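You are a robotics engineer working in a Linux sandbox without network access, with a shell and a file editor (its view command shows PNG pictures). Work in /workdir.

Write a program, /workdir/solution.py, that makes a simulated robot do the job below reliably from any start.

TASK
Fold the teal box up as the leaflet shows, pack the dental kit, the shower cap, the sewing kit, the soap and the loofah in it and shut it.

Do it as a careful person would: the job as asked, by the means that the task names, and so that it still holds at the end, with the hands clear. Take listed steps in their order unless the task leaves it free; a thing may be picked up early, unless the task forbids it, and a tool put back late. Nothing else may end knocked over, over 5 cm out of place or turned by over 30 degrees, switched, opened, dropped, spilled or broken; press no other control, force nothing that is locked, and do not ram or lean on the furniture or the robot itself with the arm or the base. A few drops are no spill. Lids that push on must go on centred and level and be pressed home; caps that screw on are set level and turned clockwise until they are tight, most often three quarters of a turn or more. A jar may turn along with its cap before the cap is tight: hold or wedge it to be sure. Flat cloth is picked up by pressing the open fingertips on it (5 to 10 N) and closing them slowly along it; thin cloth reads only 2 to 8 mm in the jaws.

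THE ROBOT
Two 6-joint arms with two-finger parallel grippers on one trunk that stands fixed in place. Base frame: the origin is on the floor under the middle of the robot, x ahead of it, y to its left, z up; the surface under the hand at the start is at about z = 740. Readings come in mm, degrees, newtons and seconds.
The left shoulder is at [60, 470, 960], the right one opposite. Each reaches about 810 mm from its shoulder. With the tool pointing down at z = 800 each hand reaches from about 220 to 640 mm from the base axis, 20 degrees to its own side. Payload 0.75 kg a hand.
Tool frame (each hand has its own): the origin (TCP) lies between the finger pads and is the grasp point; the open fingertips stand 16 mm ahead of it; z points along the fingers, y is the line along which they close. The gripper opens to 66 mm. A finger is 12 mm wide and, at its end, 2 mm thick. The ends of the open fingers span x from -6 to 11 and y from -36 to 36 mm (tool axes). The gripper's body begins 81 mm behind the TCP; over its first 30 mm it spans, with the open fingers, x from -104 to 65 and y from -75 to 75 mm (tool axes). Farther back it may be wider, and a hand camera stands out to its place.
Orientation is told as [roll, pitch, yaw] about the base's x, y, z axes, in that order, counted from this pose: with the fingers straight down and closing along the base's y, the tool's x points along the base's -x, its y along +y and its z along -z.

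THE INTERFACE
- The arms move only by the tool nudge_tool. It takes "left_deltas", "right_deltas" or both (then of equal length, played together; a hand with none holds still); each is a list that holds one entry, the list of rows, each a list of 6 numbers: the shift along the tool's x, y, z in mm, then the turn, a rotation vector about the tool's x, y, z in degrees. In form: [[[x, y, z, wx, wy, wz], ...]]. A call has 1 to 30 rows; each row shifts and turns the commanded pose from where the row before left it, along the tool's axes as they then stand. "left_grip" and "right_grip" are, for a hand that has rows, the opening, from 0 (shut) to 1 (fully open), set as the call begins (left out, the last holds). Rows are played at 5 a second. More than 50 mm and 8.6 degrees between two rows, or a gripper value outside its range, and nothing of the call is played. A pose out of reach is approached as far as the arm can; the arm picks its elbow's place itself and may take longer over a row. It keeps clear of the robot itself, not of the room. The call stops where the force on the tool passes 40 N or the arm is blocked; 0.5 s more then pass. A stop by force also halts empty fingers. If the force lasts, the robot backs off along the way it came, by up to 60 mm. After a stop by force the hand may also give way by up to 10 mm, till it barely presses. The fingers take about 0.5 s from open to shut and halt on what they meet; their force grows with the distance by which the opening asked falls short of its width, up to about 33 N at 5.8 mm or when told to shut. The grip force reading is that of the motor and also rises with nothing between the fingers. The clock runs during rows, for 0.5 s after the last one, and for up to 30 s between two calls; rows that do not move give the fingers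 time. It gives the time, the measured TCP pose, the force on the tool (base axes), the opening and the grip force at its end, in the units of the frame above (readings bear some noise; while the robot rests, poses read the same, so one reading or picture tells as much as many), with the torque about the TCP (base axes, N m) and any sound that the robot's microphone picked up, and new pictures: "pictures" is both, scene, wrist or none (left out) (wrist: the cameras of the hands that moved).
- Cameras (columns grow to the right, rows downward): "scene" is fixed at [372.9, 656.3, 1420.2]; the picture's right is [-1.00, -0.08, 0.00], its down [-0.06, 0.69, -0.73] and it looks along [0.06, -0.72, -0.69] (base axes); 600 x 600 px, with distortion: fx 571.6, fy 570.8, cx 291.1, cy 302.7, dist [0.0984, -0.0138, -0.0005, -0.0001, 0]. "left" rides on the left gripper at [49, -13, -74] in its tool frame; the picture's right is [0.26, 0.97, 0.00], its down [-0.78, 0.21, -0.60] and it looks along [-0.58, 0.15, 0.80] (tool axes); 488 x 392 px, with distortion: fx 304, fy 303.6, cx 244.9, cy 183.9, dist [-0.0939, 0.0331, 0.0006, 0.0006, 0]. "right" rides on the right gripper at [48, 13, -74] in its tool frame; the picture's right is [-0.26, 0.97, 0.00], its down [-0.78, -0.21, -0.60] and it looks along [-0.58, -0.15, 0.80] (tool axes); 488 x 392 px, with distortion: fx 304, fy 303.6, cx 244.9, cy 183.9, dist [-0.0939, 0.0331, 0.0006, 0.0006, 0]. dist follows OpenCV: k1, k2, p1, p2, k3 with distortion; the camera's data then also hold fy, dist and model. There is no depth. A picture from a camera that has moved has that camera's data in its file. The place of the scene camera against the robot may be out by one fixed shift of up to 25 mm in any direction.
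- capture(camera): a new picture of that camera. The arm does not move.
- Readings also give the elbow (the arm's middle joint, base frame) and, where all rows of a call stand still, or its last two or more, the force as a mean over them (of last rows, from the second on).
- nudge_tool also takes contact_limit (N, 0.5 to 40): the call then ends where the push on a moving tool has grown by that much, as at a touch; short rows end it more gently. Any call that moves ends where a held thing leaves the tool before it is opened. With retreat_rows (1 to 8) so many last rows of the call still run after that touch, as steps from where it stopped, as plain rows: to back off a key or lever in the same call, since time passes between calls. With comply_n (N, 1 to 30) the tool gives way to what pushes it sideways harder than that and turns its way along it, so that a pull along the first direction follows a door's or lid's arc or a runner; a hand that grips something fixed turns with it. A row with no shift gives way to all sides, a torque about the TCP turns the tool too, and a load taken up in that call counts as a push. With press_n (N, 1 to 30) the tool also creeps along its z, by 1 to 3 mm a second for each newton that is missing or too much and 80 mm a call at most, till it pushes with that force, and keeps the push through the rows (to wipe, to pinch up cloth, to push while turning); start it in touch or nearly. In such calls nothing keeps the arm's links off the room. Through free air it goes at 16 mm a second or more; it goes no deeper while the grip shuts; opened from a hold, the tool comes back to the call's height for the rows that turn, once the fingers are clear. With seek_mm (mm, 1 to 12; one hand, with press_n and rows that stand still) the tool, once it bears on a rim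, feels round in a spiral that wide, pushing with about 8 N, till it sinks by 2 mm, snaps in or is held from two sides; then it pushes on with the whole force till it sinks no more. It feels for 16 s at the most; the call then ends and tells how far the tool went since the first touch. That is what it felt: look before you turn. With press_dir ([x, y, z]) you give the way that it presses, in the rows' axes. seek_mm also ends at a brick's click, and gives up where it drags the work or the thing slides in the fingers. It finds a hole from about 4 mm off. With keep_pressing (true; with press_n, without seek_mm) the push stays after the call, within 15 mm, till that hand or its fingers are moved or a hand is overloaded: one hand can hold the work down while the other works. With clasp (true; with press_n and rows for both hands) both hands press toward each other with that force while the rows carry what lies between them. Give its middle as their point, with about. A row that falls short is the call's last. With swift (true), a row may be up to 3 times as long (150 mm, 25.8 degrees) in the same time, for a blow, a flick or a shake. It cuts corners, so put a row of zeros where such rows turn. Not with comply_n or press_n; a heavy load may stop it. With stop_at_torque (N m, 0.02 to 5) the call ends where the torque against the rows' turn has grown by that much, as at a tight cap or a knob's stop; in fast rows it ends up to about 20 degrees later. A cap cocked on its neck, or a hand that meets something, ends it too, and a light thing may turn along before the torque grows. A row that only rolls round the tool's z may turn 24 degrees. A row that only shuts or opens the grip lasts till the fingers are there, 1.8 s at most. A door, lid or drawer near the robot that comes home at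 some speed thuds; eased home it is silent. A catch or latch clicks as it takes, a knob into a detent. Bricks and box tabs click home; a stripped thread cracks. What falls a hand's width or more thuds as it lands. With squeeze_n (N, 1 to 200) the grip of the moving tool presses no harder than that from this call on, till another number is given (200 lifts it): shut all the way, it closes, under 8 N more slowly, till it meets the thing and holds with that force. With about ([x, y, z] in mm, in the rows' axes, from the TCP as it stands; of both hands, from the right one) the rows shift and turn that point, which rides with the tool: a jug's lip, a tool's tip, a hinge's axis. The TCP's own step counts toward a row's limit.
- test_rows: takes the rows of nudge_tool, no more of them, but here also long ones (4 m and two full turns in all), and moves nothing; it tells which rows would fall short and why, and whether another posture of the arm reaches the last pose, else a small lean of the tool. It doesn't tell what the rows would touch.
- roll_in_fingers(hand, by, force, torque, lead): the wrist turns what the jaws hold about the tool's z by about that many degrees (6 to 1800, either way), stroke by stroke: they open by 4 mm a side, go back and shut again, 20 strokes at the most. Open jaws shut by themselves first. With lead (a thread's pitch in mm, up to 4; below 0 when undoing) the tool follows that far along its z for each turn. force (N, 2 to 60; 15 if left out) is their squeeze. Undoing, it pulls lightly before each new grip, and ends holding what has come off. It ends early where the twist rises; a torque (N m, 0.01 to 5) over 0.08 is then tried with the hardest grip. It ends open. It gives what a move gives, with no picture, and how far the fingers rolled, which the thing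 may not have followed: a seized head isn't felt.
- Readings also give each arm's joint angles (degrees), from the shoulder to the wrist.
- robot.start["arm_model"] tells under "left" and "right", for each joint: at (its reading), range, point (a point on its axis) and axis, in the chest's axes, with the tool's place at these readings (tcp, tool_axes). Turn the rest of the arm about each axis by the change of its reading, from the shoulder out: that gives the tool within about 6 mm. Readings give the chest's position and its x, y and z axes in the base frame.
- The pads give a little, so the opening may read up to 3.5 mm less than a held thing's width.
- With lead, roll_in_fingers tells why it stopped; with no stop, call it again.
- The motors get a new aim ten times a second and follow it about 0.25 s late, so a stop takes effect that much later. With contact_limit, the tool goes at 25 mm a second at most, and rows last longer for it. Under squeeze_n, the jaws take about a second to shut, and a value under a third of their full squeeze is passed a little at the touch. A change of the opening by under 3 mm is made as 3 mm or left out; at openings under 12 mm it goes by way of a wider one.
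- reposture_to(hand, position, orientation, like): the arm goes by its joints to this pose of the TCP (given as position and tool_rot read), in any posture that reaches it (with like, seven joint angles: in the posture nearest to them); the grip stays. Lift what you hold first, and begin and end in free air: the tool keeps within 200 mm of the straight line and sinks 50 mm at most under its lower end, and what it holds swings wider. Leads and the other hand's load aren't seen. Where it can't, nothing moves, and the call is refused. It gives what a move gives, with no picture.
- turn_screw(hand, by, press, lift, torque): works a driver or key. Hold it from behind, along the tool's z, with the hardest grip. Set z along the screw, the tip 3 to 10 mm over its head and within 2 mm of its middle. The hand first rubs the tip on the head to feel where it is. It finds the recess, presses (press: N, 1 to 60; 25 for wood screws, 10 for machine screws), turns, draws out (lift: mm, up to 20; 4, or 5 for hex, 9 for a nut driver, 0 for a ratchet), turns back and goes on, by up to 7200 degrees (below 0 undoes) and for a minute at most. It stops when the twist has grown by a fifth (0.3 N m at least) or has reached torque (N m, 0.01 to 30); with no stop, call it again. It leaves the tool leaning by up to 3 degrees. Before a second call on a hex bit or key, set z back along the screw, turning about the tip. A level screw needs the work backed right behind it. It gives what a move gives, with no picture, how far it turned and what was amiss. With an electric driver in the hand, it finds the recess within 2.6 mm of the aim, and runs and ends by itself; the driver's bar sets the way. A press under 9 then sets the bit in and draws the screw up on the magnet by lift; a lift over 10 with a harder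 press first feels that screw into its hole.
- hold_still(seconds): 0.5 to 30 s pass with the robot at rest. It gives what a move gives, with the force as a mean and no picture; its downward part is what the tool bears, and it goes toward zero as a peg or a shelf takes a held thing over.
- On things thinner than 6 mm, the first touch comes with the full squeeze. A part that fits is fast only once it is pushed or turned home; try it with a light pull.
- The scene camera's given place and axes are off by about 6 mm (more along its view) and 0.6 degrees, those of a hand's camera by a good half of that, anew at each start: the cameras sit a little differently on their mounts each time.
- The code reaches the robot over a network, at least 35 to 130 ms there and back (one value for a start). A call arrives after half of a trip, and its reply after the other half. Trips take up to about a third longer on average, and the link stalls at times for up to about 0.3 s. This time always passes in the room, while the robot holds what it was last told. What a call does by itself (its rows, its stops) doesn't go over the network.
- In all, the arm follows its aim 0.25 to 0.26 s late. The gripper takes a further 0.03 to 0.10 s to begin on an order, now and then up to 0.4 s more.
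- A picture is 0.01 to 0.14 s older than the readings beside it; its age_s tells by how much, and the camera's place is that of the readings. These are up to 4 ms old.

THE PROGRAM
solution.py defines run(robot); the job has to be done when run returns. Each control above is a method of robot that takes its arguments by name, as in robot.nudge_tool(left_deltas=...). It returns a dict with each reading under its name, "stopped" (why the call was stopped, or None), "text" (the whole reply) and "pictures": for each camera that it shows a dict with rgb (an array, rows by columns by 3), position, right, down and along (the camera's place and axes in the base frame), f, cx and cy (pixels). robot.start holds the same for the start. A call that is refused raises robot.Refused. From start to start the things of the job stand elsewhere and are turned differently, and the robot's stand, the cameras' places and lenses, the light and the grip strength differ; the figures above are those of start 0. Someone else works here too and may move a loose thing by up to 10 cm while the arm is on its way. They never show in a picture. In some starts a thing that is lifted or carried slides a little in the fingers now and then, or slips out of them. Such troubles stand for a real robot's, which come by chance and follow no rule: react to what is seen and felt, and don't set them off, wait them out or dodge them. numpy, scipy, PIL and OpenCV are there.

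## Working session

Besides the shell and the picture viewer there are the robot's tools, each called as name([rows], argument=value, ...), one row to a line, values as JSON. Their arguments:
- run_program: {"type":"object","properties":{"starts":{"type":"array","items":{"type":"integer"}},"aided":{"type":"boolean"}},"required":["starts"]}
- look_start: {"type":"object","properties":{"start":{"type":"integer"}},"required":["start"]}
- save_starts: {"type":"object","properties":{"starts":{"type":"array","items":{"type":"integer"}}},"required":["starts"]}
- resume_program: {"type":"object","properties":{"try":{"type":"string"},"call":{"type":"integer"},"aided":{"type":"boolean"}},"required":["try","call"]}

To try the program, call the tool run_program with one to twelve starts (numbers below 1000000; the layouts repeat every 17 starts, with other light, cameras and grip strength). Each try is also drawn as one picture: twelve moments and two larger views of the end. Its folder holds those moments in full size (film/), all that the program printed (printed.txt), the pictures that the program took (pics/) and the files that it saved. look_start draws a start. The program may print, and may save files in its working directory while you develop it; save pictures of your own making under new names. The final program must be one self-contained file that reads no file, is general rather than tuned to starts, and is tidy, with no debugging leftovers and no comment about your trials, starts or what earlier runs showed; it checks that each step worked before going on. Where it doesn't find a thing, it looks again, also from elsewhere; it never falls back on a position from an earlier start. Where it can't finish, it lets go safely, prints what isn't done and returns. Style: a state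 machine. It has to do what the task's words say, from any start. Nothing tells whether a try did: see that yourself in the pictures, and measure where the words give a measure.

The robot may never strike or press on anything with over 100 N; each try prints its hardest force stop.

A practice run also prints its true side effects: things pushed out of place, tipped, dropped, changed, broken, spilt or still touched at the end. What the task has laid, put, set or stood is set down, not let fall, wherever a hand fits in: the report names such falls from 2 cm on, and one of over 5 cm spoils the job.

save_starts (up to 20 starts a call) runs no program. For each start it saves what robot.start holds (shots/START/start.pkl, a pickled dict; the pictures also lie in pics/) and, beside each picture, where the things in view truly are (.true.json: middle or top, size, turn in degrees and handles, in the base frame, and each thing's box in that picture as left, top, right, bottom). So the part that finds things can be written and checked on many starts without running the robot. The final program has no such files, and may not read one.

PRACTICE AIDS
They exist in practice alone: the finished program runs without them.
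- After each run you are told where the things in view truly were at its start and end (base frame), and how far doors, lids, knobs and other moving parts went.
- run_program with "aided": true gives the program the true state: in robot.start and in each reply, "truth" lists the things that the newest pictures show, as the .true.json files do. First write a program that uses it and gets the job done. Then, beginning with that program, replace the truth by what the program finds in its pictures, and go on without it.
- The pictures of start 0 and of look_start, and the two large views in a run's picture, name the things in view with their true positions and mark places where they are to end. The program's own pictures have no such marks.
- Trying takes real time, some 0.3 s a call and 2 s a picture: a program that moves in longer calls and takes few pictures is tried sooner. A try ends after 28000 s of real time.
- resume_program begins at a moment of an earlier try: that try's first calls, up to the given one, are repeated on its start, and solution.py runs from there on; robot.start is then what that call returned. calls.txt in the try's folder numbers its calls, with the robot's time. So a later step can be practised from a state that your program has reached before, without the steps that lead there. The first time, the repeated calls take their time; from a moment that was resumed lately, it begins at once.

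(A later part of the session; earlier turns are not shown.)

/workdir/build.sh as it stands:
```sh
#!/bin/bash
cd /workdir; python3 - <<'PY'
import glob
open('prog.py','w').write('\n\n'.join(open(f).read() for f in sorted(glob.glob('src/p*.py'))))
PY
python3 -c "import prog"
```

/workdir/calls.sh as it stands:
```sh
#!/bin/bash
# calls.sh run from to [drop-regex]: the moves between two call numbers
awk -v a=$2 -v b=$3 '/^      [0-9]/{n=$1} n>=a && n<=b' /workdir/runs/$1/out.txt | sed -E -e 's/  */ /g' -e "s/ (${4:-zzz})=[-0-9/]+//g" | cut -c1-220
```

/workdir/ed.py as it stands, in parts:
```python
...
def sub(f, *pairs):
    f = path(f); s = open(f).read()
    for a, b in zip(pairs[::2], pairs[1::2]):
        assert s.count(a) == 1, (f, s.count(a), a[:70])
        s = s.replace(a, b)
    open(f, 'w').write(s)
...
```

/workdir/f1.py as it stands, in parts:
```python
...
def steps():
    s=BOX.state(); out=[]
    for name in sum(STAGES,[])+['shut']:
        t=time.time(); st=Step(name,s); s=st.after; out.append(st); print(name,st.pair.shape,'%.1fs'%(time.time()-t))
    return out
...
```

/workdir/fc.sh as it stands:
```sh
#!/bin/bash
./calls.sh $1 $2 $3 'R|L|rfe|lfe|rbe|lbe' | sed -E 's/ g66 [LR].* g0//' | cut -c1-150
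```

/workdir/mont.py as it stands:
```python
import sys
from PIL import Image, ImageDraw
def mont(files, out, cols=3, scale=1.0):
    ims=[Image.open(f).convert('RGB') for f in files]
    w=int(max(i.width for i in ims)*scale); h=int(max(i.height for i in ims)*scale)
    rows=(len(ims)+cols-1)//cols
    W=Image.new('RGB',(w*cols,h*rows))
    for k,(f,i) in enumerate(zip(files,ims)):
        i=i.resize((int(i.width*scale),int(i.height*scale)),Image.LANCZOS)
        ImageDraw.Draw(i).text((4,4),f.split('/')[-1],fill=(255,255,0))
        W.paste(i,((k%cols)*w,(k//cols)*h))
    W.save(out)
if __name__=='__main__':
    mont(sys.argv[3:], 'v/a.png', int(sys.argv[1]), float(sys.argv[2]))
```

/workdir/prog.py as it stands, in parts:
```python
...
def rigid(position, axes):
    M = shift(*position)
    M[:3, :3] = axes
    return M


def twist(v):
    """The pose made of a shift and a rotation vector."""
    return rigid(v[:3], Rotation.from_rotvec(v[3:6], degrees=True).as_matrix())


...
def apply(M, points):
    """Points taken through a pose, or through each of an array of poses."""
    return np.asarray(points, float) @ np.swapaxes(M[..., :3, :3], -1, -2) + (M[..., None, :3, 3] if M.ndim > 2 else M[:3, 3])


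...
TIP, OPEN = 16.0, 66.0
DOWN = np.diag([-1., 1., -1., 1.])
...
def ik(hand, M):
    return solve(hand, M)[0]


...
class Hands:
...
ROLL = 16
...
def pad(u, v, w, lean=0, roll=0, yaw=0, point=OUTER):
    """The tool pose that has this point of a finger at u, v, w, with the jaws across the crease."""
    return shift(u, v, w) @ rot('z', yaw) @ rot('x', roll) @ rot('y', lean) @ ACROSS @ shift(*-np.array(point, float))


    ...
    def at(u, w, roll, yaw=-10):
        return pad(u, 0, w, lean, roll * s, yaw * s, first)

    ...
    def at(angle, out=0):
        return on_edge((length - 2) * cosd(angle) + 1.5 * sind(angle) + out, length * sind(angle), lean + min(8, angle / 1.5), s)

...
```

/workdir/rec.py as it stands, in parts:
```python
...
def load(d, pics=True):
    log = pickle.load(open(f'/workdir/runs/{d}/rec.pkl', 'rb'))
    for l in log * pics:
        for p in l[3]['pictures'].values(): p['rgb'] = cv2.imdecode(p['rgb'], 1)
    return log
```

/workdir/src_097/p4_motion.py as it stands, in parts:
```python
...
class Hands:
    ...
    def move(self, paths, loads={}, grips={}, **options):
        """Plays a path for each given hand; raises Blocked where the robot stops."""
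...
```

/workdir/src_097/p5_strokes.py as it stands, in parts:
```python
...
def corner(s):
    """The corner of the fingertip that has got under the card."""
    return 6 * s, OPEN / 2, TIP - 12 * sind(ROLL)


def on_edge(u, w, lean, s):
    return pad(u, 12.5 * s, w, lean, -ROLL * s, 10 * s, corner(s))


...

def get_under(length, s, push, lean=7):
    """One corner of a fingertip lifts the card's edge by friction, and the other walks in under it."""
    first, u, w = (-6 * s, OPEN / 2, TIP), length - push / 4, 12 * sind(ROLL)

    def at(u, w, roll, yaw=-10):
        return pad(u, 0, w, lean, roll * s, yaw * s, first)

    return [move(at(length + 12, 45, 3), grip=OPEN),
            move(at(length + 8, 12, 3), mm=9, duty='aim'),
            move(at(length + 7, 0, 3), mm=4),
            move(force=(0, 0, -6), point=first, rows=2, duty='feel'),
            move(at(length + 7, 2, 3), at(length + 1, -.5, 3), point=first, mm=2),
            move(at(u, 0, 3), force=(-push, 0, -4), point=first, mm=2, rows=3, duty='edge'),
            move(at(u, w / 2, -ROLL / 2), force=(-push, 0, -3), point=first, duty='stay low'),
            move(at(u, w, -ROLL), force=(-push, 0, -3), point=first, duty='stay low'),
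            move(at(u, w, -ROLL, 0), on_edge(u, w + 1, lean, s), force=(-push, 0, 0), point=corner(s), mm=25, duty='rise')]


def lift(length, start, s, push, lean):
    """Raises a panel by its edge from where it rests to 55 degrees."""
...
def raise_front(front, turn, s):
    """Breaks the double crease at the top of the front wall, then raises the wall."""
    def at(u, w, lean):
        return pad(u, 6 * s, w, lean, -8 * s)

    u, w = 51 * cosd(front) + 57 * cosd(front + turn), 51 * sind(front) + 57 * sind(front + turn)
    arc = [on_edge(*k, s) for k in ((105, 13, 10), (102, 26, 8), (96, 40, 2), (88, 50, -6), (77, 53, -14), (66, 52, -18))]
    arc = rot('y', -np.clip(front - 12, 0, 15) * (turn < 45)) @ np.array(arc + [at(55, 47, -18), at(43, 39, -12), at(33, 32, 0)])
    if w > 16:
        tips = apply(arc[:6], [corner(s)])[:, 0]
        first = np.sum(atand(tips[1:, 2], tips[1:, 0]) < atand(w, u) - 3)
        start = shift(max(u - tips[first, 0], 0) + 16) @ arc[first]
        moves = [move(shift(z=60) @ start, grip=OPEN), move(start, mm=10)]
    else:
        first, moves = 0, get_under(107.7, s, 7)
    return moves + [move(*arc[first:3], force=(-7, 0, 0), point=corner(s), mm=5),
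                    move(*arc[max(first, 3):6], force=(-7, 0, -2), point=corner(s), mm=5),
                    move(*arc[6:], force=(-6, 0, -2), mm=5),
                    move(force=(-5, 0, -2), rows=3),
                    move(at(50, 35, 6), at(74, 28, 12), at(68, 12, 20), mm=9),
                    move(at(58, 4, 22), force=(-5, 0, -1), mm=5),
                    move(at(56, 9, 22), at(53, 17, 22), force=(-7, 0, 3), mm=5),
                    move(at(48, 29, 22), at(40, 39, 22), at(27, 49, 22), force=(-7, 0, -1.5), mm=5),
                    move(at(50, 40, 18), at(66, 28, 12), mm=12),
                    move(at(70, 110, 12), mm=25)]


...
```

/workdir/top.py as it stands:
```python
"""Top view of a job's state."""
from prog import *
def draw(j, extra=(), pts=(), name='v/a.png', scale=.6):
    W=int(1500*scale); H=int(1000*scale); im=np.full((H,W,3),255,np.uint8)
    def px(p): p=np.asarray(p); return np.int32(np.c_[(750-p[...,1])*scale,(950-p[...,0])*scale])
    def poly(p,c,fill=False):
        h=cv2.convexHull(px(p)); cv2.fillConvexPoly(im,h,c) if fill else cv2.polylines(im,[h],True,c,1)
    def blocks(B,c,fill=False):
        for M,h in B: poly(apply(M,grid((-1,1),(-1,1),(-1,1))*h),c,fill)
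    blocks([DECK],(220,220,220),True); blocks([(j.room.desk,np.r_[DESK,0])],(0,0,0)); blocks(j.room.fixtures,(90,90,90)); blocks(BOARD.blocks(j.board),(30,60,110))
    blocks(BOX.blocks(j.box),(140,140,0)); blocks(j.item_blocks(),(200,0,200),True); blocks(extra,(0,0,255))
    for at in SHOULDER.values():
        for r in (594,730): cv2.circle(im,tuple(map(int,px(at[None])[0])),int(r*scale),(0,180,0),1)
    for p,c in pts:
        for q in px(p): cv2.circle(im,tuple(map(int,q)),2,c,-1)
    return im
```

```bash
cd /workdir && ./fc.sh 097_start120 244 256; ./fc.sh 097_start121 260 273;  ./fc.sh 097_start144 266 278; ./fc.sh 097_start134 215 228; ./fc.sh 097_start123 203 216
```

```text
 245 R[87 11 48] e[-1 -1 -2] F[5 0 0] 327,36,741/-23/0
 246 R[84 12 17] e[0 0 0] F[5 0 2] 327,36,741/-23/0
 247 R[82 12 5] e[-1 0 1] F[5 0 6] 327,36,741/-23/0
 248 R[82 12 5] e[-1 0 1] F[5 0 11] 327,36,741/-23/0
 249 R[83 11 4] e[6 -1 0] F[10 -1 14] 327,36,741/-23/0
 250 R[76 11 4] e[1 -1 0] F[17 -1 13] 327,36,741/-23/0
 251 R[76 12 5] e[1 -1 0] F[9 -1 10] 327,36,741/-23/0
 252 R[76 13 5] e[1 -1 -1] F[17 -3 9] 327,36,741/-23/0 fr=2
 253 R[74 2 6] e[0 0 -1] F[15 -2 3] 327,36,741/-23/0 fr=2
 254 R[58 1 42] e[-6 0 2] F[4 0 0] 327,36,741/-23/0
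 255 R[32 -3 42] e[-5 -2 1] F[9 -2 1] 327,36,741/-23/0
 256 R[-3 6 32] e[-3 -1 0] F[-10 2 -4] 327,36,741/-23/0
 260 L[-1 55 4] e[-1 0 -1] F[-3 6 25] g0 347,93,741/23/0
 262 R[88 -12 51] e[0 -1 2] F[4 -10 1] 347,93,741/23/0
 263 R[84 -15 16] e[0 -3 0] F[1 -1 3] 347,93,741/23/0
 264 R[82 -9 7] e[-1 2 2] F[5 -10 4] 347,93,741/23/0
 265 R[82 -10 3] e[-1 2 -1] F[1 -1 7] 347,93,741/23/0
 266 R[76 -11 4] e[-1 1 1] F[5 -9 3] 347,93,741/23/0
 267 R[75 -11 4] e[1 1 1] F[13 -12 8] 347,93,741/23/0
 268 R[75 -11 5] e[1 1 1] F[4 4 5] 347,93,741/23/0
 269 R[75 -12 6] e[1 1 2] F[3 4 4] 347,93,741/23/0 fr=2
 270 R[76 0 6] e[2 2 0] F[13 -12 6] 347,93,741/23/0 fr=2
 271 R[68 2 38] e[4 2 0] F[15 -12 4] 348,93,741/23/0 fr=11 to=11 in=10
 272 R[28 2 44] e[-9 0 4] F[12 -9 4] 348,93,741/23/0 to=76 in=14
 273 R[-12 -10 30] e[-11 -4 -1] F[-6 12 -2] 348,93,741/23/0 to=130 in=12
 266 R[88 -11 50] e[0 -1 0] F[4 -8 1] 357,78,741/20/0
 267 R[85 -10 17] e[1 0 1] F[4 -8 2] 357,78,741/20/0
 268 R[82 -10 5] e[-1 0 1] F[5 -9 3] 357,78,741/20/0
 269 R[81 -10 5] e[-1 1 0] F[2 -4 12] 357,78,741/20/0
 270 R[81 -10 5] e[4 1 1] F[6 -9 3] 357,78,741/20/0
 271 R[75 -10 5] e[2 1 0] F[11 -8 9] 357,77,741/20/0
 272 R[75 -10 6] e[1 1 1] F[3 4 5] 357,77,741/20/0
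 273 R[75 -11 8] e[1 1 2] F[6 3 6] 357,77,741/20/0 fr=2
 274 R[77 1 7] e[3 2 0] F[13 -11 9] 357,77,741/20/0 fr=2
 275 R[68 2 40] e[5 2 0] F[14 -10 2] 358,77,741/20/0 fr=11 to=11 in=10
 276 R[27 1 42] e[-10 -3 1] F[12 -7 4] 358,77,741/21/0 to=78 in=14
 277 R[-12 -10 31] e[-11 -5 -2] F[-7 12 -2] 358,77,741/21/0 to=131 in=11
 278 R[-11 -10 31] e[-10 -5 -1] F[-6 9 -1] 358,77,741/20/0 to=132 in=10
 215 L[0 54 4] e[0 -1 -1] F[-1 0 24] g0 364,8,741/-21/0
 217 R[91 9 47] e[3 -2 -3] F[2 0 2] 364,8,741/-21/0
 218 R[83 10 17] e[-1 -1 0] F[4 0 3] 364,8,741/-21/0
 219 R[85 11 6] e[2 0 2] F[8 -4 11] 364,8,741/-21/0
 220 R[85 11 6] e[2 0 2] F[10 -4 20] 364,8,741/-21/0
 221 R[82 11 6] e[5 0 0] F[11 -2 8] 364,8,741/-21/0
 222 R[76 11 6] e[1 0 0] F[13 -2 10] 364,8,741/-21/0
 223 R[76 12 8] e[1 0 1] F[16 -4 12] 364,8,741/-21/0
 224 R[76 13 9] e[1 1 1] F[15 -4 11] 365,8,741/-21/0 fr=2
 225 R[76 2 9] e[2 1 0] F[16 -6 5] 365,8,741/-21/0 fr=2
 226 R[66 1 42] e[2 1 0] F[17 -4 4] 365,8,741/-21/0 fr=9 to=14 in=13
 227 R[33 -2 47] e[-4 1 4] F[12 -2 5] 365,8,741/-21/0 to=70 in=14
 228 R[-5 5 35] e[-4 -1 2] F[-8 3 -1] 365,8,741/-21/0 to=122 in=10
 204 R[90 13 47] e[1 1 -2] F[-7 2 -4] 344,50,741/-19/0
 205 R[83 12 16] e[-1 0 0] F[6 -1 4] 344,50,741/-19/0
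 206 R[84 12 5] e[1 0 0] F[6 -1 3] 344,50,741/-19/0
 207 R[83 12 4] e[0 0 -1] F[4 0 7] 344,50,741/-19/0
 208 R[79 12 4] e[2 0 1] F[7 -2 3] 344,50,741/-19/0
 209 R[76 11 4] e[2 -1 0] F[18 -2 9] 344,50,741/-19/0
 210 R[76 12 3] e[2 -1 -1] F[17 -4 6] 344,50,741/-19/0
 211 R[77 13 4] e[2 0 -1] F[16 -3 6] 344,50,741/-19/0 fr=2
 212 R[75 2 7] e[1 0 1] F[17 -4 3] 345,50,741/-19/0 fr=3
 213 R[64 1 41] e[0 0 2] F[17 -4 3] 345,50,741/-19/0 fr=12 to=14 in=13
 214 R[34 -2 44] e[-3 0 4] F[14 -2 4] 345,50,741/-19/0 to=67 in=14
 215 R[-5 6 33] e[-4 0 2] F[-10 3 -1] 345,50,741/-19/0 to=119 in=10
 216 R[-4 6 34] e[-4 -1 3] F[-10 2 -1] 345,50,741/-19/0 to=119 in=9
```

```bash
cd /workdir && cat ed.py && python3 - <<'E'
from ed import *
sub('p5', '''def get_under(length, s, push, lean=7):
    """One corner of a fingertip lifts the card's edge by friction, and the other walks in under it."""''',
'''def get_under(length, s, push, lean=7, steps=1):
    """One corner of a fingertip lifts the card's edge by friction, and the other walks in under it, in so many steps."""''',
'''    return [move(at(length + 12, 45, 3), grip=OPEN),
''', '''    forth = [move(at(u, w / 2, -ROLL / 2), force=(-push, 0, -3), point=first, duty='stay low'),
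             move(at(u, w, -ROLL), force=(-push, 0, -3), point=first, duty='stay low'),
             move(at(u, w, -ROLL, 0), on_edge(u, w + 1, lean, s), force=(-push, 0, 0), point=corner(s), mm=25, duty='rise')]
    back = [move(pad(u, 12.5 * s, w + 1, lean, 3 * s, 10 * s, corner(s)), force=(-push, 0, 0), point=corner(s)),
            move(at(u, .5, 3, 0), at(u, .5, 3), force=(-push, 0, -2), point=first, mm=25)]
    return [move(at(length + 12, 45, 3), grip=OPEN),
''',
'''            move(at(u, w / 2, -ROLL / 2), force=(-push, 0, -3), point=first, duty='stay low'),
            move(at(u, w, -ROLL), force=(-push, 0, -3), point=first, duty='stay low'),
            move(at(u, w, -ROLL, 0), on_edge(u, w + 1, lean, s), force=(-push, 0, 0), point=corner(s), mm=25, duty='rise')]


def lift''', '''            *forth, *(back + forth) * (steps - 1)]


def lift''',
"get_under(107.7, s, 7)", "get_under(107.7, s, 7, steps=2)")
E
./build.sh; echo '{"troubles": 10, "folds": 0, "real": 3600, "resume": ["097_start120/job235"]}' > cfg.json; cat solution.py
```

```text
import glob
def path(f): return glob.glob('/workdir/src/%s_*.py' % f)[0] if len(f) == 2 else '/workdir/' + f
def sub(f, *pairs):
    f = path(f); s = open(f).read()
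    for a, b in zip(pairs[::2], pairs[1::2]):
        assert s.count(a) == 1, (f, s.count(a), a[:70])
        s = s.replace(a, b)
    open(f, 'w').write(s)
def block(f, start, end, new):
    f = path(f); s = open(f).read(); assert s.count(start) == 1, (f, s.count(start), start)
    i = s.index(start); j = s.index(end, i + 1) if end else len(s)
    open(f, 'w').write(s[:i] + new + s[j:])
import os, sys
os.environ['OMP_NUM_THREADS'] = os.environ['OPENBLAS_NUM_THREADS'] = '1'
sys.path.insert(0, '/workdir')
from devjob import run
```

resume_program(try="097_start120", call=235, aided=true)

```text
start 120: the program ran to its end; ended at 508 s after 41 calls; force stops 0; side effects: none; picture: runs/099_start120/film.png
truly, at the start (base frame, mm): teal box middle [349.0, 67.0, 741.0], turned -27.0 degrees; dental kit middle [275.0, -440.0, 758.0], turned 158.0 degrees; teal box inside top [350.0, 69.0, 743.0], turned -27.0 degrees; shower cap middle [350.0, -382.0, 758.0], turned 158.0 degrees; sewing kit middle [261.0, -346.0, 756.0], turned 158.0 degrees; soap middle [383.0, -300.0, 757.0], turned 158.0 degrees; loofah middle [293.0, -265.0, 759.0], turned 158.0 degrees; teal box front wall middle [299.0, -33.0, 741.0], turned to -0.0 degrees (shut 90.0, open 0.0); teal box wall top middle [286.0, -59.0, 741.0], turned to -0.0 degrees (shut 90.0, open 0.0); teal box inner wall middle [273.0, -84.0, 741.0], turned to -0.0 degrees (shut 90.0, open 0.0); teal box left front ear middle [185.0, 23.0, 741.0], turned to -0.0 degrees (shut 90.0, open 0.0); teal box right front ear middle [412.0, -90.0, 741.0], turned to -0.0 degrees (shut 90.0, open 0.0); teal box left side middle [235.0, 124.0, 741.0], turned to 0.0 degrees (shut 90.0, open 0.0); teal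 box right side middle [463.0, 10.0, 741.0], turned to 0.0 degrees (shut 90.0, open 0.0); teal box back wall middle [399.0, 167.0, 741.0], turned to -0.0 degrees (shut 90.0, open 0.0); teal box left back ear middle [286.0, 224.0, 741.0], turned to 0.0 degrees (shut 90.0, open 0.0)
truly, at the end (base frame, mm): teal box middle [327.0, 36.0, 742.0], turned -23.0 degrees; dental kit middle [275.0, -440.0, 758.0], turned 158.0 degrees; teal box inside top [328.0, 38.0, 743.0], turned -23.0 degrees; shower cap middle [350.0, -382.0, 758.0], turned 158.0 degrees; sewing kit middle [261.0, -346.0, 756.0], turned 158.0 degrees; soap middle [383.0, -300.0, 757.0], turned 158.0 degrees; loofah middle [293.0, -265.0, 759.0], turned 158.0 degrees; teal box right back ear middle [427.0, 84.0, 767.0], turned to 90.6 degrees (shut 90.0, open 0.0); teal box right side middle [420.0, -4.0, 767.0], turned to 89.7 degrees (shut 90.0, open 0.0); teal box back wall middle [371.0, 139.0, 742.0], turned to 0.0 degrees (shut 90.0, open 0.0); teal box right front ear middle [361.0, -69.0, 767.0], turned to 89.2 degrees (shut 90.0, open 0.0); teal box left front ear middle [228.0, -13.0, 767.0], turned to 88.8 degrees (shut 90.0, open 0.0); teal box left back ear middle [292.0, 141.0, 767.0], turned to 90.4 degrees (shut 90.0, open 0.0); teal box right lid wing middle [522.0, 195.0, 742.0], turned to 0.0 degrees (shut 90.0, open 0.0); teal box left side middle [234.0, 76.0, 767.0], turned to 90.0 degrees (shut 90.0, open 0.0); welcome box leaflet middle [668.0, 73.0, 873.0], turned -100.0 degrees
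truly, parts that move: teal box front wall turns from 90 (shut) to 0 (open) degrees: -0 at the start, -0 to 3.6 on the way, 0 at the end; teal box wall top turns from 90 (shut) to 0 (open) degrees: -0 at the start, -0.2 to 1.8 on the way, -0.1 at the end; teal box inner wall turns from 90 (shut) to 0 (open) degrees: -0 at the start, -0 to 1.4 on the way, 0 at the end; teal box left front ear turns from 90 (shut) to 0 (open) degrees: -0 at the start, -0 to 88.8 on the way, 88.8 at the end; teal box right front ear turns from 90 (shut) to 0 (open) degrees: -0 at the start, -0 to 89.2 on the way, 89.2 at the end; teal box left side turns from 90 (shut) to 0 (open) degrees: 0 at the start, 0 to 90 on the way, 90 at the end; teal box right side turns from 90 (shut) to 0 (open) degrees: 0 at the start, 0 to 89.7 on the way, 89.7 at the end; teal box back wall turns from 90 (shut) to 0 (open) degrees: -0 at the start, -0 to -0 on the way, 0 at the end
```

```bash
cd /workdir && ./fc.sh 099_start120 245 262
```

```text
 245 R[87 11 48] e[-1 -1 -2] F[5 -1 2] 327,37,741/-23/0
 246 R[84 12 17] e[0 -1 0] F[5 -1 3] 327,37,741/-23/0
 247 R[83 12 5] e[0 -1 0] F[10 -2 8] 327,37,741/-23/0
 248 R[83 12 4] e[0 -1 0] F[6 -1 13] 327,37,741/-23/0
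 249 R[83 12 4] e[5 -1 0] F[13 -1 12] 327,37,741/-23/0
 250 R[76 11 4] e[1 -1 0] F[16 0 12] 327,37,741/-23/0
 251 R[75 12 5] e[1 -1 0] F[16 -2 11] 327,37,741/-23/0
 252 R[75 13 5] e[1 -1 -1] F[18 -4 11] 327,37,741/-23/0 fr=2
 253 R[74 2 6] e[0 0 0] F[16 -2 3] 327,37,741/-23/0 fr=2
 254 R[74 2 5] e[0 0 0] F[3 0 1] 327,37,741/-23/0 fr=2
 255 R[75 12 5] e[0 0 0] F[16 -2 4] 327,37,741/-23/0 fr=2
 256 R[75 13 5] e[0 0 0] F[13 -1 5] 327,37,741/-23/0 fr=3
 257 R[75 13 5] e[0 -1 0] F[12 -2 4] 327,37,741/-23/0 fr=3
 258 R[73 2 7] e[-1 -1 0] F[13 -2 3] 327,37,741/-23/0 fr=4 to=2
 259 R[58 2 40] e[-6 0 0] F[5 -2 0] 327,37,741/-23/0
 260 R[31 -2 44] e[-6 -1 3] F[10 -2 2] 327,37,741/-23/0
 261 R[-4 6 30] e[-4 -1 -2] F[-9 2 -5] 327,37,741/-23/0
 262 R[-4 6 30] e[-3 -1 -2] F[-7 2 -4] 327,36,741/-23/0
```

```bash
cd /workdir && python3 - <<'E'
from ed import *
sub('p5', "((105, 13, 10), (102, 26, 8), (96, 40, 2)", "((104, 13, 7), (102, 26, 6), (96, 40, 2)", "get_under(107.7, s, 7, steps=2)", "get_under(107.7, s, 7, 8, steps=1)")
E
./build.sh
```

```text
(no output)
```

resume_program(try="097_start120", call=235, aided=true)

```text
start 120: the program ran to its end; ended at 499 s after 34 calls; force stops 0; side effects: none; picture: runs/100_start120/film.png
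truly, at the start (base frame, mm): teal box middle [349.0, 67.0, 741.0], turned -27.0 degrees; dental kit middle [275.0, -440.0, 758.0], turned 158.0 degrees; teal box inside top [350.0, 69.0, 743.0], turned -27.0 degrees; shower cap middle [350.0, -382.0, 758.0], turned 158.0 degrees; sewing kit middle [261.0, -346.0, 756.0], turned 158.0 degrees; soap middle [383.0, -300.0, 757.0], turned 158.0 degrees; loofah middle [293.0, -265.0, 759.0], turned 158.0 degrees; teal box front wall middle [299.0, -33.0, 741.0], turned to -0.0 degrees (shut 90.0, open 0.0); teal box wall top middle [286.0, -59.0, 741.0], turned to -0.0 degrees (shut 90.0, open 0.0); teal box inner wall middle [273.0, -84.0, 741.0], turned to -0.0 degrees (shut 90.0, open 0.0); teal box left front ear middle [185.0, 23.0, 741.0], turned to -0.0 degrees (shut 90.0, open 0.0); teal box right front ear middle [412.0, -90.0, 741.0], turned to -0.0 degrees (shut 90.0, open 0.0); teal box left side middle [235.0, 124.0, 741.0], turned to 0.0 degrees (shut 90.0, open 0.0); teal box right side middle [463.0, 10.0, 741.0], turned to 0.0 degrees (shut 90.0, open 0.0); teal box back wall middle [399.0, 167.0, 741.0], turned to -0.0 degrees (shut 90.0, open 0.0); teal box left back ear middle [286.0, 224.0, 741.0], turned to 0.0 degrees (shut 90.0, open 0.0)
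truly, at the end (base frame, mm): teal box middle [327.0, 35.0, 742.0], turned -23.0 degrees; dental kit middle [275.0, -440.0, 758.0], turned 158.0 degrees; teal box inside top [328.0, 37.0, 743.0], turned -23.0 degrees; shower cap middle [350.0, -382.0, 758.0], turned 158.0 degrees; sewing kit middle [261.0, -346.0, 756.0], turned 158.0 degrees; soap middle [383.0, -300.0, 757.0], turned 158.0 degrees; loofah middle [293.0, -265.0, 759.0], turned 158.0 degrees; teal box left front ear middle [228.0, -13.0, 767.0], turned to 88.8 degrees (shut 90.0, open 0.0); teal box left side middle [234.0, 75.0, 767.0], turned to 90.0 degrees (shut 90.0, open 0.0); teal box front wall middle [283.0, -68.0, 742.0], turned to 0.2 degrees (shut 90.0, open 0.0); teal box wall top middle [272.0, -95.0, 742.0], turned to -0.1 degrees (shut 90.0, open 0.0); teal box right front ear middle [361.0, -70.0, 767.0], turned to 89.2 degrees (shut 90.0, open 0.0); teal box inner wall middle [261.0, -121.0, 742.0], turned to 0.0 degrees (shut 90.0, open 0.0); teal box left back ear middle [293.0, 140.0, 767.0], turned to 90.4 degrees (shut 90.0, open 0.0); teal box right side middle [421.0, -5.0, 767.0], turned to 89.7 degrees (shut 90.0, open 0.0); teal box right back ear middle [427.0, 83.0, 767.0], turned to 90.6 degrees (shut 90.0, open 0.0)
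truly, parts that move: teal box front wall turns from 90 (shut) to 0 (open) degrees: -0 at the start, -0 to 2.1 on the way, 0.2 at the end; teal box wall top turns from 90 (shut) to 0 (open) degrees: -0 at the start, -0.2 to 0.1 on the way, -0.1 at the end; teal box inner wall turns from 90 (shut) to 0 (open) degrees: -0 at the start, -0 to 0.2 on the way, 0 at the end; teal box left front ear turns from 90 (shut) to 0 (open) degrees: -0 at the start, -0 to 88.8 on the way, 88.8 at the end; teal box right front ear turns from 90 (shut) to 0 (open) degrees: -0 at the start, -0 to 89.2 on the way, 89.2 at the end; teal box left side turns from 90 (shut) to 0 (open) degrees: 0 at the start, 0 to 90 on the way, 90 at the end; teal box right side turns from 90 (shut) to 0 (open) degrees: 0 at the start, 0 to 89.7 on the way, 89.7 at the end; teal box back wall turns from 90 (shut) to 0 (open) degrees: -0 at the start, -0 to -0 on the way, -0 at the end
```

```bash
cd /workdir && ./fc.sh 100_start120 245 266
```

```text
 245 R[88 11 48] e[0 -2 -2] F[4 -1 2] 327,36,741/-23/0
 246 R[85 13 17] e[0 0 0] F[5 -1 2] 327,36,741/-23/0
 247 R[84 13 5] e[0 0 0] F[8 -1 7] 327,36,741/-23/0
 248 R[84 13 5] e[0 0 0] F[5 -1 14] 327,36,741/-23/0
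 249 R[82 12 5] e[5 -1 0] F[14 -2 12] 327,36,741/-23/0
 250 R[76 12 5] e[1 -1 0] F[17 -1 14] 327,36,741/-23/0
 251 R[76 13 5] e[1 -1 0] F[11 0 11] 327,36,741/-23/0
 252 R[76 14 6] e[1 0 -1] F[19 -3 11] 327,36,741/-23/0 fr=2
 253 R[74 3 6] e[0 0 -1] F[16 -2 2] 327,36,741/-23/0 fr=2
 254 R[58 3 39] e[-6 1 0] F[4 0 -1] 327,36,741/-23/0
 255 R[31 -2 42] e[-6 -1 1] F[10 -2 2] 327,36,741/-23/0
 256 R[-5 6 31] e[-4 -1 -1] F[-10 1 -4] 327,36,741/-23/0
 257 R[-5 6 31] e[-4 -1 -1] F[-7 1 -3] 327,36,741/-23/0
 258 R[38 10 21] e[2 1 -2] F[-7 2 -5] 327,36,741/-23/0
 259 R[20 11 20] e[-7 2 4] F[4 -1 3] 327,36,741/-23/0
 260 R[10 11 39] e[-11 2 9] F[-1 1 -5] 327,36,741/-23/0
 261 R[-11 9 66] e[-7 1 4] F[7 -1 2] 327,36,741/-23/0
 262 R[32 9 34] e[-1 1 -1] F[6 -2 1] 327,36,741/-23/0
 263 R[37 10 115] e[0 2 -2] F[-1 0 -5] 327,35,741/-23/0
 264 L[2 53 5] e[2 -2 -1] F[1 0 1] g0 327,35,742/-23/0
 265 L[-1 53 71] e[-1 -2 0] F[0 0 -5] g0 327,35,742/-23/0
 266 L[-120 24 279] e[-4 1 1] F[4 -2 -3] g66 R[-71 -104 221] e[1 -2 1] F[-1 1 -4] g66 327,35,742/-23/0
 see 269 box [330. 34. -23.2 0. ] err [ 3. -1.] -0.2 tilt 0 moved 2
== end 269 t499 real59 ['left', 'left_back_ear', 'left_front_ear', 'right', 'right_back_ear', 'right_front_ear']
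```

```bash
cd /workdir && cat rec.py jl.py; ls runs/100_start120; head -c 1500 runs/100_start120/calls.txt; grep -n "^254" runs/100_start120/calls.txt | cut -c1-600
```

```text
"""Development wrapper: records replies, logs truth, saves and resumes the job."""
import sys, pickle, time, cv2, numpy as np, traceback
np.set_printoptions(precision=1, suppress=True, linewidth=220)
class Rec:
    def __init__(s, robot):
        s.robot, s.start, s.Refused, s.log, s.truth, s.calls, s.t0 = robot, robot.start, robot.Refused, [], {}, 0, time.time()
        s.seen = []; s.keep('start', {}, robot.start)
    def keep(s, name, args, r):
        s.now = {t['name'].replace('teal box ', ''): t for t in r.get('truth') or []}; s.truth.update(s.now)
        pics = {c: dict(p, rgb=cv2.imencode('.png', p['rgb'])[1]) for c, p in (r.get('pictures') or {}).items()}
        s.log.append((s.calls, name, args, dict(r, pictures=pics), time.time() - s.t0))
    def __getattr__(s, name):
        def call(**args):
            r = getattr(s.robot, name)(**args); s.calls += 1; s.keep(name, args, r); return r
        return call
    def dump(s): pickle.dump(s.log, open('rec.pkl', 'wb')); pickle.dump(s.seen, open('seen.pkl', 'wb'))
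def load(d, pics=True):
    log = pickle.load(open(f'/workdir/runs/{d}/rec.pkl', 'rb'))
    for l in log * pics:
        for p in l[3]['pictures'].values(): p['rgb'] = cv2.imdecode(p['rgb'], 1)
    return log
"""load a saved job for offline planning"""
from ov import *
import top
def job(d, c, before=True):
    j = Job.__new__(Job); j.__dict__.update(job_near(d, c, before)); j.items = {k: Item(ITEMS[k], s) for k, s in j.items.items()}; j.piling = False; j.choose(); return j
calls.txt
film
film.png
job235.pkl
out.txt
pics
printed.txt
rec.pkl
seen.pkl
solution.py
1 3.7 s nudge_tool
2 4.5 s reposture_to
3 5.3 s reposture_to
4 5.4 s capture
5 5.5 s capture
6 11.4 s nudge_tool
7 17.2 s nudge_tool
8 17.3 s capture
9 17.4 s capture
10 20.9 s nudge_tool
11 21.0 s capture
12 21.1 s capture
13 27.0 s nudge_tool
14 29.8 s nudge_tool
15 30.6 s reposture_to
16 30.6 s capture
17 30.8 s capture
18 36.3 s nudge_tool
19 40.1 s nudge_tool
20 40.2 s capture
21 40.3 s capture
22 40.4 s capture
23 44.5 s nudge_tool
24 44.6 s capture
25 44.8 s capture
26 77.5 s nudge_tool
27 78.8 s nudge_tool
28 80.4 s nudge_tool
29 81.5 s nudge_tool
30 82.7 s nudge_tool
31 83.9 s nudge_tool
32 85.1 s nudge_tool
33 86.5 s nudge_tool
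34 87.5 s nudge_tool
35 88.9 s nudge_tool
36 92.0 s nudge_tool
37 94.6 s nudge_tool
38 94.7 s capture
39 94.8 s capture
40 94.9 s capture
41 108.6 s nudge_tool
42 108.7 s capture
43 108.8 s capture
44 108.9 s capture
45 110.4 s nudge_tool
46 111.4 s nudge_tool
47 112.6 s nudge_tool
48 112.7 s capture
49 113.5 s nudge_tool
50 115.0 s nudge_tool
51 116.4 s nudge_tool
52 117.4 s nudge_tool
53 119.2 s nudge_tool
54 120.4 s nudge_tool
55 121.6 s nudge_tool
56 122.6 s nudge_tool
57 124.0 s nudge_tool
58 127.8 s nudge_tool
59 129.2 s nudge_tool
60 131.0 s nudge_tool
61 132.5 s nudge_tool
62 133.7 s nudge_tool
63 136.3 s nudge_tool
64 138.5 s nudge_tool
65 139.7 s nudge_tool
66 140.7 s nudge_tool
67 142.1 s nudge_tool
68 144.8 s nudge_tool
69 145.6 s reposture_to
70 145.7 s capture
71 145.8 s capture
72 145.9 s capture
73 179.9 s nudge_tool
74 180.0 254:254 476.9 s nudge_tool
```

```bash
cd /workdir && cat > jt.py <<'E'
"""joint readings and joint steps of the commands over some calls"""
import sys, rec
from prog import *
d, h, a, b = sys.argv[1], sys.argv[2], int(sys.argv[3]), int(sys.argv[4])
np.set_printoptions(precision=2, suppress=True, linewidth=200)
cmd = None
for n, name, args, r, t in rec.load(d, False):
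    if name == 'reposture_to' and args['hand'] == h:
        cmd = rigid(args['position'], Rotation.from_euler('xyz', args['orientation'], degrees=True).as_matrix()) @ DOWN
    if n == 0 or name == 'start':
        import pickle, glob
        cmd = pickle.load(open(sorted(glob.glob(f'runs/{d}/job*.pkl'))[0], 'rb'))['hands'].arm[h].command
    if name == 'nudge_tool' and h + '_deltas' in args:
        for row in args[h + '_deltas'][0]:
            cmd = cmd @ twist(np.array(row))
            if a <= n <= b: print('      cmd', ik(h, cmd), apply(cmd, (0, 0, TIP)))
        if a <= n <= b:
            M = rigid(r[h + '_position'], Rotation.from_euler('xyz', r[h + '_tool_rot'], degrees=True).as_matrix()) @ DOWN
            print(n, 'read', ik(h, M), 'cmd-read', ik(h, cmd) - ik(h, M), r[h + '_wrist_force'], r[h + '_wrist_torque'], r[h + '_gripper_width'])
E
python3 jt.py 100_start120 right 252 254; python3 jt.py 098_start120 right 253 262 | grep read
```

```text
      cmd [ 51.7   29.4  110.99  26.45  33.66  68.95] [ 280.2  -105.22  754.21]
      cmd [ 49.53  30.06 110.63  33.15  35.85  61.86] [ 280.8  -104.79  755.22]
252 read [ 49.48  30.33 112.13  32.6   36.46  61.14] cmd-read [ 0.05 -0.27 -1.5   0.55 -0.61  0.72] [-10.3, -16.0, 11.0] [-0.42, 0.19, 0.18] 66.0
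      cmd [ 50.05  30.63 109.24  32.03  37.95  57.98] [ 276.64 -101.76  755.68]
      cmd [ 50.3   31.22 107.8   31.2   40.06  54.24] [274.3  -99.33 756.43]
      cmd [ 50.56  31.6  106.66  30.32  42.08  50.5 ] [271.36 -98.16 757.68]
      cmd [ 50.88  32.   105.49  29.36  44.08  46.86] [268.42 -97.06 758.92]
253 read [ 50.54  32.65 107.03  28.88  44.36  47.71] cmd-read [ 0.34 -0.66 -1.54  0.48 -0.28 -0.86] [-7.8, -14.3, 2.5] [-0.04, 0.03, -0.18] 66.0
      cmd [ 51.04  30.29 104.83  28.45  45.23  48.33] [271.48 -92.51 773.54]
      cmd [ 51.19  30.02 104.16  27.58  46.4   49.37] [271.47 -91.73 777.68]
      cmd [ 51.29  29.66 103.7   26.95  47.36  50.15] [271.4  -91.25 781.86]
      cmd [ 51.39  29.31 103.22  26.35  48.34  50.9 ] [271.34 -90.78 786.05]
      cmd [ 51.49  28.98 102.73  25.77  49.32  51.62] [271.27 -90.31 790.24]
      cmd [ 51.85  30.68 101.01  24.23  51.58  53.37] [268.72 -91.94 783.64]
      cmd [52.21 31.01 99.25 22.84 53.87 54.96] [268.89 -90.2  787.61]
      cmd [52.57 31.39 97.45 21.57 56.19 56.42] [269.05 -88.47 791.59]
254 read [52.12 32.16 98.43 21.66 55.89 56.03] cmd-read [ 0.44 -0.77 -0.98 -0.09  0.3   0.39] [-1.8, -3.1, -0.8] [0.03, -0.17, -0.05] 66.0
253 read [ 50.83  33.04 106.11  27.66  45.53  49.12] cmd-read [ 0.29 -0.62 -1.37  0.58 -0.54 -1.12] [-8.9, -13.4, 2.8] [-0.05, 0.07, -0.19] 66.0
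254 read [ 50.48  32.34 107.19  29.18  44.53  47.43] cmd-read [ 0.08 -2.12 -0.7   0.44 -0.64 -0.33] [2.3, 0.0, -5.8] [-0.19, 0.17, 0.05] 66.0
255 read [ 50.34  31.53 107.89  29.91  44.02  47.  ] cmd-read [-0.01 -2.09 -0.61  0.71 -0.76 -0.83] [2.1, 1.7, -5.5] [-0.23, 0.18, 0.08] 66.0
256 read [ 50.17  30.66 108.85  30.9   43.02  45.96] cmd-read [-0.05 -2.   -0.79  0.75 -0.37 -0.75] [1.9, 1.5, -6.5] [-0.21, 0.17, 0.06] 66.0
257 read [ 50.31  30.39 107.9   29.62  44.79  47.57] cmd-read [ 0.34 -1.95 -1.62  0.43 -0.37 -0.59] [-2.3, -6.3, -5.5] [0.02, -0.03, -0.12] 66.0
258 read [ 50.43  30.24 107.08  28.63  46.18  48.73] cmd-read [ 0.41 -2.   -1.64  0.3  -0.43 -0.44] [-3.4, -6.6, -5.6] [-0.04, 0.0, -0.14] 66.0
259 read [ 50.61  30.1  106.24  27.67  47.48  49.79] cmd-read [ 0.43 -2.02 -1.65  0.21 -0.39 -0.27] [-3.6, -6.8, -5.9] [-0.03, 0.05, -0.13] 66.0
260 read [ 51.14  30.57 103.93  25.24  50.52  52.31] cmd-read [ 0.42 -0.53 -1.61  0.27 -0.5  -0.2 ] [-8.5, -15.0, 3.2] [-0.07, 0.01, -0.15] 66.0
261 read [ 51.7   31.38 101.86  22.92  53.31  54.66] cmd-read [ 0.37 -0.71 -1.89  0.52 -0.3  -0.27] [-9.4, -14.6, -2.6] [0.13, 0.02, -0.14] 66.0
262 read [52.42 31.53 98.42 21.47 55.79 56.5 ] cmd-read [ 0.15 -0.14 -0.85  0.13  0.28 -0.1 ] [-5.1, -4.5, 0.8] [0.14, -0.09, -0.09] 66.0
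```

```bash
cd /workdir && python3 - <<'E'
from ed import *
sub('p5', "get_under(107.7, s, 7, 8, steps=1)", "get_under(107.7, s, 10)", "move(*arc[first:3], force=(-7, 0, 0), point=corner(s), mm=5),", "move(*arc[first:1], force=(-11, 0, 0), point=corner(s), mm=5),\n                    move(*arc[max(first, 1):3], force=(-8, 0, 0), point=corner(s), mm=5),")
E
./build.sh
```

```text
(no output)
```

resume_program(try="097_start120", call=235, aided=true)

```text
start 120: the program ran to its end; ended at 499 s after 35 calls; force stops 0; side effects: none; picture: runs/101_start120/film.png
truly, at the start (base frame, mm): teal box middle [349.0, 67.0, 741.0], turned -27.0 degrees; dental kit middle [275.0, -440.0, 758.0], turned 158.0 degrees; teal box inside top [350.0, 69.0, 743.0], turned -27.0 degrees; shower cap middle [350.0, -382.0, 758.0], turned 158.0 degrees; sewing kit middle [261.0, -346.0, 756.0], turned 158.0 degrees; soap middle [383.0, -300.0, 757.0], turned 158.0 degrees; loofah middle [293.0, -265.0, 759.0], turned 158.0 degrees; teal box front wall middle [299.0, -33.0, 741.0], turned to -0.0 degrees (shut 90.0, open 0.0); teal box wall top middle [286.0, -59.0, 741.0], turned to -0.0 degrees (shut 90.0, open 0.0); teal box inner wall middle [273.0, -84.0, 741.0], turned to -0.0 degrees (shut 90.0, open 0.0); teal box left front ear middle [185.0, 23.0, 741.0], turned to -0.0 degrees (shut 90.0, open 0.0); teal box right front ear middle [412.0, -90.0, 741.0], turned to -0.0 degrees (shut 90.0, open 0.0); teal box left side middle [235.0, 124.0, 741.0], turned to 0.0 degrees (shut 90.0, open 0.0); teal box right side middle [463.0, 10.0, 741.0], turned to 0.0 degrees (shut 90.0, open 0.0); teal box back wall middle [399.0, 167.0, 741.0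], turned to -0.0 degrees (shut 90.0, open 0.0); teal box left back ear middle [286.0, 224.0, 741.0], turned to 0.0 degrees (shut 90.0, open 0.0)
truly, at the end (base frame, mm): teal box middle [327.0, 36.0, 742.0], turned -23.0 degrees; dental kit middle [275.0, -440.0, 758.0], turned 158.0 degrees; teal box inside top [328.0, 37.0, 743.0], turned -23.0 degrees; shower cap middle [350.0, -382.0, 758.0], turned 158.0 degrees; sewing kit middle [261.0, -346.0, 756.0], turned 158.0 degrees; soap middle [383.0, -300.0, 757.0], turned 158.0 degrees; loofah middle [293.0, -265.0, 759.0], turned 158.0 degrees; teal box left back ear middle [293.0, 141.0, 767.0], turned to 90.4 degrees (shut 90.0, open 0.0); teal box left side middle [234.0, 76.0, 767.0], turned to 90.0 degrees (shut 90.0, open 0.0); teal box back wall middle [371.0, 139.0, 742.0], turned to 0.0 degrees (shut 90.0, open 0.0); teal box left front ear middle [228.0, -13.0, 767.0], turned to 88.8 degrees (shut 90.0, open 0.0); teal box right back ear middle [427.0, 83.0, 767.0], turned to 90.6 degrees (shut 90.0, open 0.0); teal box left lid wing middle [307.0, 286.0, 742.0], turned to 0.2 degrees (shut 90.0, open 0.0); teal box front wall middle [283.0, -68.0, 742.0], turned to 0.4 degrees (shut 90.0, open 0.0); teal box wall top middle [272.0, -94.0, 742.0], turned to -0.3 degrees (shut 90.0, open 0.0); teal box right front ear middle [361.0, -70.0, 767.0], turned to 89.2 degrees (shut 90.0, open 0.0)
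truly, parts that move: teal box front wall turns from 90 (shut) to 0 (open) degrees: -0 at the start, -0 to 3.2 on the way, 0.4 at the end; teal box wall top turns from 90 (shut) to 0 (open) degrees: -0 at the start, -0.3 to 2.3 on the way, -0.3 at the end; teal box inner wall turns from 90 (shut) to 0 (open) degrees: -0 at the start, -0.1 to 1.8 on the way, -0.1 at the end; teal box left front ear turns from 90 (shut) to 0 (open) degrees: -0 at the start, -0 to 88.8 on the way, 88.8 at the end; teal box right front ear turns from 90 (shut) to 0 (open) degrees: -0 at the start, -0 to 89.2 on the way, 89.2 at the end; teal box left side turns from 90 (shut) to 0 (open) degrees: 0 at the start, 0 to 90 on the way, 90 at the end; teal box right side turns from 90 (shut) to 0 (open) degrees: 0 at the start, 0 to 89.7 on the way, 89.7 at the end; teal box back wall turns from 90 (shut) to 0 (open) degrees: -0 at the start, -0 to -0 on the way, 0 at the end
```

```bash
cd /workdir && ./fc.sh 101_start120 245 266; python3 jt.py 101_start120 right 250 255 | grep read
```

```text
 245 R[88 11 47] e[0 -2 -2] F[4 -1 2] 327,36,741/-23/0
 246 R[84 12 16] e[0 -1 0] F[5 -1 3] 327,36,741/-23/0
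 247 R[83 13 4] e[0 0 0] F[7 -1 6] 327,36,741/-23/0
 248 R[83 13 4] e[0 0 0] F[5 -1 14] 327,36,741/-23/0
 249 R[83 13 4] e[5 0 0] F[11 -1 12] 327,36,741/-23/0
 250 R[75 13 4] e[2 0 0] F[23 0 16] 327,36,741/-23/0
 251 R[75 13 5] e[1 0 0] F[16 -1 13] 327,36,741/-23/0
 252 R[75 14 5] e[1 0 -1] F[24 -3 12] 327,36,741/-23/0 fr=2
 253 R[74 4 6] e[1 1 -1] F[20 -2 3] 327,36,741/-23/0 fr=2
 254 R[73 3 11] e[1 1 -4] F[13 0 -6] 327,37,741/-23/0 fr=3 to=2 in=2
 255 R[57 1 40] e[-7 0 0] F[4 -1 0] 327,37,741/-23/0
 256 R[32 -2 43] e[-6 -2 2] F[9 -1 2] 327,36,741/-23/0
 257 R[-6 6 31] e[-6 -1 -1] F[-10 2 -4] 327,36,741/-23/0
 258 R[-4 6 30] e[-4 -1 -2] F[-10 1 -4] 327,36,741/-23/0
 259 R[39 10 21] e[2 2 -2] F[-7 2 -5] 327,36,741/-23/0
 260 R[22 11 19] e[-5 2 3] F[5 -1 3] 327,36,741/-23/0
 261 R[11 10 37] e[-11 1 8] F[0 0 -5] 327,36,741/-23/0
 262 R[-11 10 65] e[-7 1 4] F[7 -1 2] 327,36,741/-23/0
 263 R[33 8 35] e[0 0 0] F[6 -1 1] 327,36,741/-23/0
 264 R[40 8 116] e[3 0 -1] F[-1 0 -4] 327,36,741/-23/0
 265 L[0 52 5] e[0 -3 -1] F[-7 0 3] g0 327,36,742/-23/0
 266 L[-1 51 72] e[-1 -4 1] F[-1 0 -5] g0 327,36,742/-23/0
250 read [ 60.02  29.61 111.29  -3.89  34.28  99.87] cmd-read [ 0.46 -0.26 -1.63  0.09 -1.94  1.03] [-9.6, -21.3, 16.3] [-0.68, 0.56, 0.23] 66.0
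251 read [ 53.97  29.57 111.89  17.51  33.99  76.98] cmd-read [ 0.02 -0.17 -1.15  0.89 -0.97  0.73] [-7.3, -14.8, 13.2] [-0.55, 0.19, 0.36] 66.0
252 read [ 49.5   30.96 110.92  31.05  38.01  62.67] cmd-read [ 0.15 -0.46 -1.7   1.25 -1.29  0.48] [-12.2, -21.2, 12.4] [-0.52, 0.19, 0.35] 66.0
253 read [ 50.49  33.1  106.17  28.11  45.41  48.75] cmd-read [ 0.7  -0.69 -2.03  0.34 -0.68 -0.76] [-9.7, -17.5, 3.1] [-0.14, 0.03, -0.18] 66.0
254 read [ 50.74  32.58 105.55  26.91  46.82  50.19] cmd-read [ 0.54 -2.69 -1.77  1.07 -1.04 -1.01] [-5.1, -11.8, -6.5] [-0.08, 0.06, -0.19] 66.0
255 read [52.41 32.01 98.54 21.59 55.45 56.25] cmd-read [ 0.14 -0.62 -1.18  0.08  0.55  0.09] [-2.5, -3.4, -0.5] [0.0, -0.08, 0.03] 66.0
```

```bash
cd /workdir && ./calls.sh 098_start120 252 264 'R|L|rfe|lfe|rbe|lbe' | cut -c1-190; python3 jt.py 098_start120 left 257 264 | grep read; ls runs/098_start120/pics runs/098_start120/film; sed -n 252,266p runs/098_start120/calls.txt
```

```text
 252 R[76 13 5] e[1 -1 -1] F[17 -3 12] g66 L[-140 5 4] e[1 -1 -2] F[-7 -2 24] g0 327,36,741/-23/0 fr=2
 253 R[74 2 6] e[0 0 -1] F[16 -3 3] g66 L[-140 5 4] e[1 -1 -2] F[-8 -2 25] g0 327,36,741/-23/0 fr=2
 254 R[74 2 8] e[1 -1 -2] F[-1 2 -6] g66 L[-140 5 4] e[1 -1 -2] F[-8 -4 25] g0 327,36,741/-23/0 fr=3
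 255 R[74 2 12] e[1 -1 -2] F[-2 1 -6] g66 L[-140 5 4] e[1 -1 -2] F[-8 -3 24] g0 327,36,741/-23/0 fr=4 to=2
 256 R[74 3 15] e[1 0 -2] F[-2 1 -6] g66 L[-140 5 4] e[1 -1 -2] F[-7 -4 25] g0 327,36,741/-23/0 fr=4 to=2 in=2
 257 R[73 2 20] e[1 -1 -1] F[7 0 -6] g66 L[-140 5 4] e[1 -1 -2] F[-8 -3 24] g0 327,36,741/-23/0 fr=6 to=4 in=3
 258 R[72 2 23] e[1 0 -2] F[7 -1 -6] g66 L[-140 5 4] e[1 -1 -2] F[-8 -4 24] g0 327,36,741/-23/0 fr=6 to=5 in=5
 259 R[71 2 27] e[1 0 -2] F[8 -1 -6] g66 L[-140 5 4] e[1 -1 -2] F[-8 -3 24] g0 327,36,741/-23/0 fr=8 to=6 in=6
 260 R[69 2 31] e[1 -1 -1] F[17 -2 3] g66 L[-140 5 4] e[1 -1 -2] F[-9 -4 24] g0 327,36,741/-23/0 fr=8 to=9 in=8
 261 R[69 2 32] e[3 -1 -4] F[17 -3 -3] g66 L[-140 5 4] e[1 -1 -2] F[-8 -4 24] g0 327,36,741/-23/0 fr=8 to=9 in=8
 262 R[56 2 44] e[-8 0 4] F[6 -3 1] g66 L[-140 5 4] e[1 -1 -2] F[-6 -4 24] g0 327,36,741/-23/0
 263 R[31 -1 42] e[-6 -1 1] F[8 -1 1] g66 L[-140 5 4] e[2 -1 -2] F[-6 -3 23] g0 327,36,741/-23/0
 264 R[-4 6 31] e[-3 -1 -1] F[-10 2 -4] g66 L[-140 5 4] e[2 -1 -2] F[-7 -6 25] g0 327,36,741/-23/0
257 read [-39.51  40.36  99.42 -51.49  43.88  25.19] cmd-read [-1.59  1.79 -0.32  0.86 -0.08  0.13] [0.2, 9.0, 24.2] [-0.04, 0.14, 0.0] 0.0
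258 read [-39.51  40.36  99.42 -51.49  43.88  25.19] cmd-read [-1.59  1.79 -0.32  0.86 -0.08  0.13] [-0.5, 9.2, 23.7] [-0.07, 0.17, -0.02] 0.0
259 read [-39.51  40.36  99.42 -51.49  43.88  25.19] cmd-read [-1.59  1.79 -0.32  0.86 -0.08  0.13] [0.5, 8.4, 23.6] [-0.05, 0.15, -0.08] 0.0
260 read [-39.51  40.36  99.42 -51.49  43.88  25.19] cmd-read [-1.59  1.79 -0.32  0.86 -0.08  0.13] [0.0, 9.4, 23.6] [-0.04, 0.14, -0.03] 0.0
261 read [-39.51  40.36  99.42 -51.49  43.88  25.19] cmd-read [-1.59  1.79 -0.32  0.86 -0.08  0.13] [-0.8, 8.9, 24.2] [-0.04, 0.1, -0.06] 0.0
262 read [-39.49  40.38  99.44 -51.65  43.91  25.34] cmd-read [-1.61  1.77 -0.34  1.02 -0.11 -0.02] [-1.2, 7.3, 23.5] [-0.02, 0.14, -0.06] 0.0
263 read [-39.5   40.37  99.42 -51.63  43.92  25.31] cmd-read [-1.6   1.78 -0.32  1.   -0.11  0.01] [0.0, 6.8, 22.8] [-0.02, 0.19, -0.16] 0.0
264 read [-39.51  40.44  99.31 -51.55  44.02  25.15] cmd-read [-1.38  1.72 -0.19  1.03 -0.26  0.17] [-2.8, 8.8, 24.8] [-0.08, -0.03, 0.17] 0.0
runs/098_start120/film:
00_0s.png
01_17s.png
02_78s.png
03_95s.png
04_122s.png
05_180s.png
06_216s.png
07_278s.png
08_329s.png
09_397s.png
10_460s.png
11_504s.png

runs/098_start120/pics:
268_scene.json
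268_scene.png
271_right.json
271_right.png
272_left.json
272_left.png
273_scene.json
273_scene.png
277_right.json
277_right.png
287_left.json
287_left.png
287_right.json
287_right.png
288_left.json
288_left.png
288_right.json
288_right.png
289_left.json
289_left.png
289_right.json
289_right.png
310_right.json
310_right.png
311_left.json
311_left.png
312_scene.json
312_scene.png
252 473.3 s nudge_tool
253 474.7 s nudge_tool
254 475.5 s nudge_tool
255 476.3 s nudge_tool
256 477.1 s nudge_tool
257 477.9 s nudge_tool
258 478.8 s nudge_tool
259 479.6 s nudge_tool
260 480.4 s nudge_tool
261 481.1 s nudge_tool
262 482.0 s nudge_tool
263 484.4 s nudge_tool
264 487.2 s nudge_tool
265 488.5 s nudge_tool
266 490.9 s nudge_tool
```

```bash
cd /workdir && python3 mont.py 2 1.3 runs/098_start120/pics/289_left.png runs/098_start120/pics/289_right.png runs/098_start120/pics/273_scene.png runs/098_start120/film/10_460s.png
```

```text
(no output)
```

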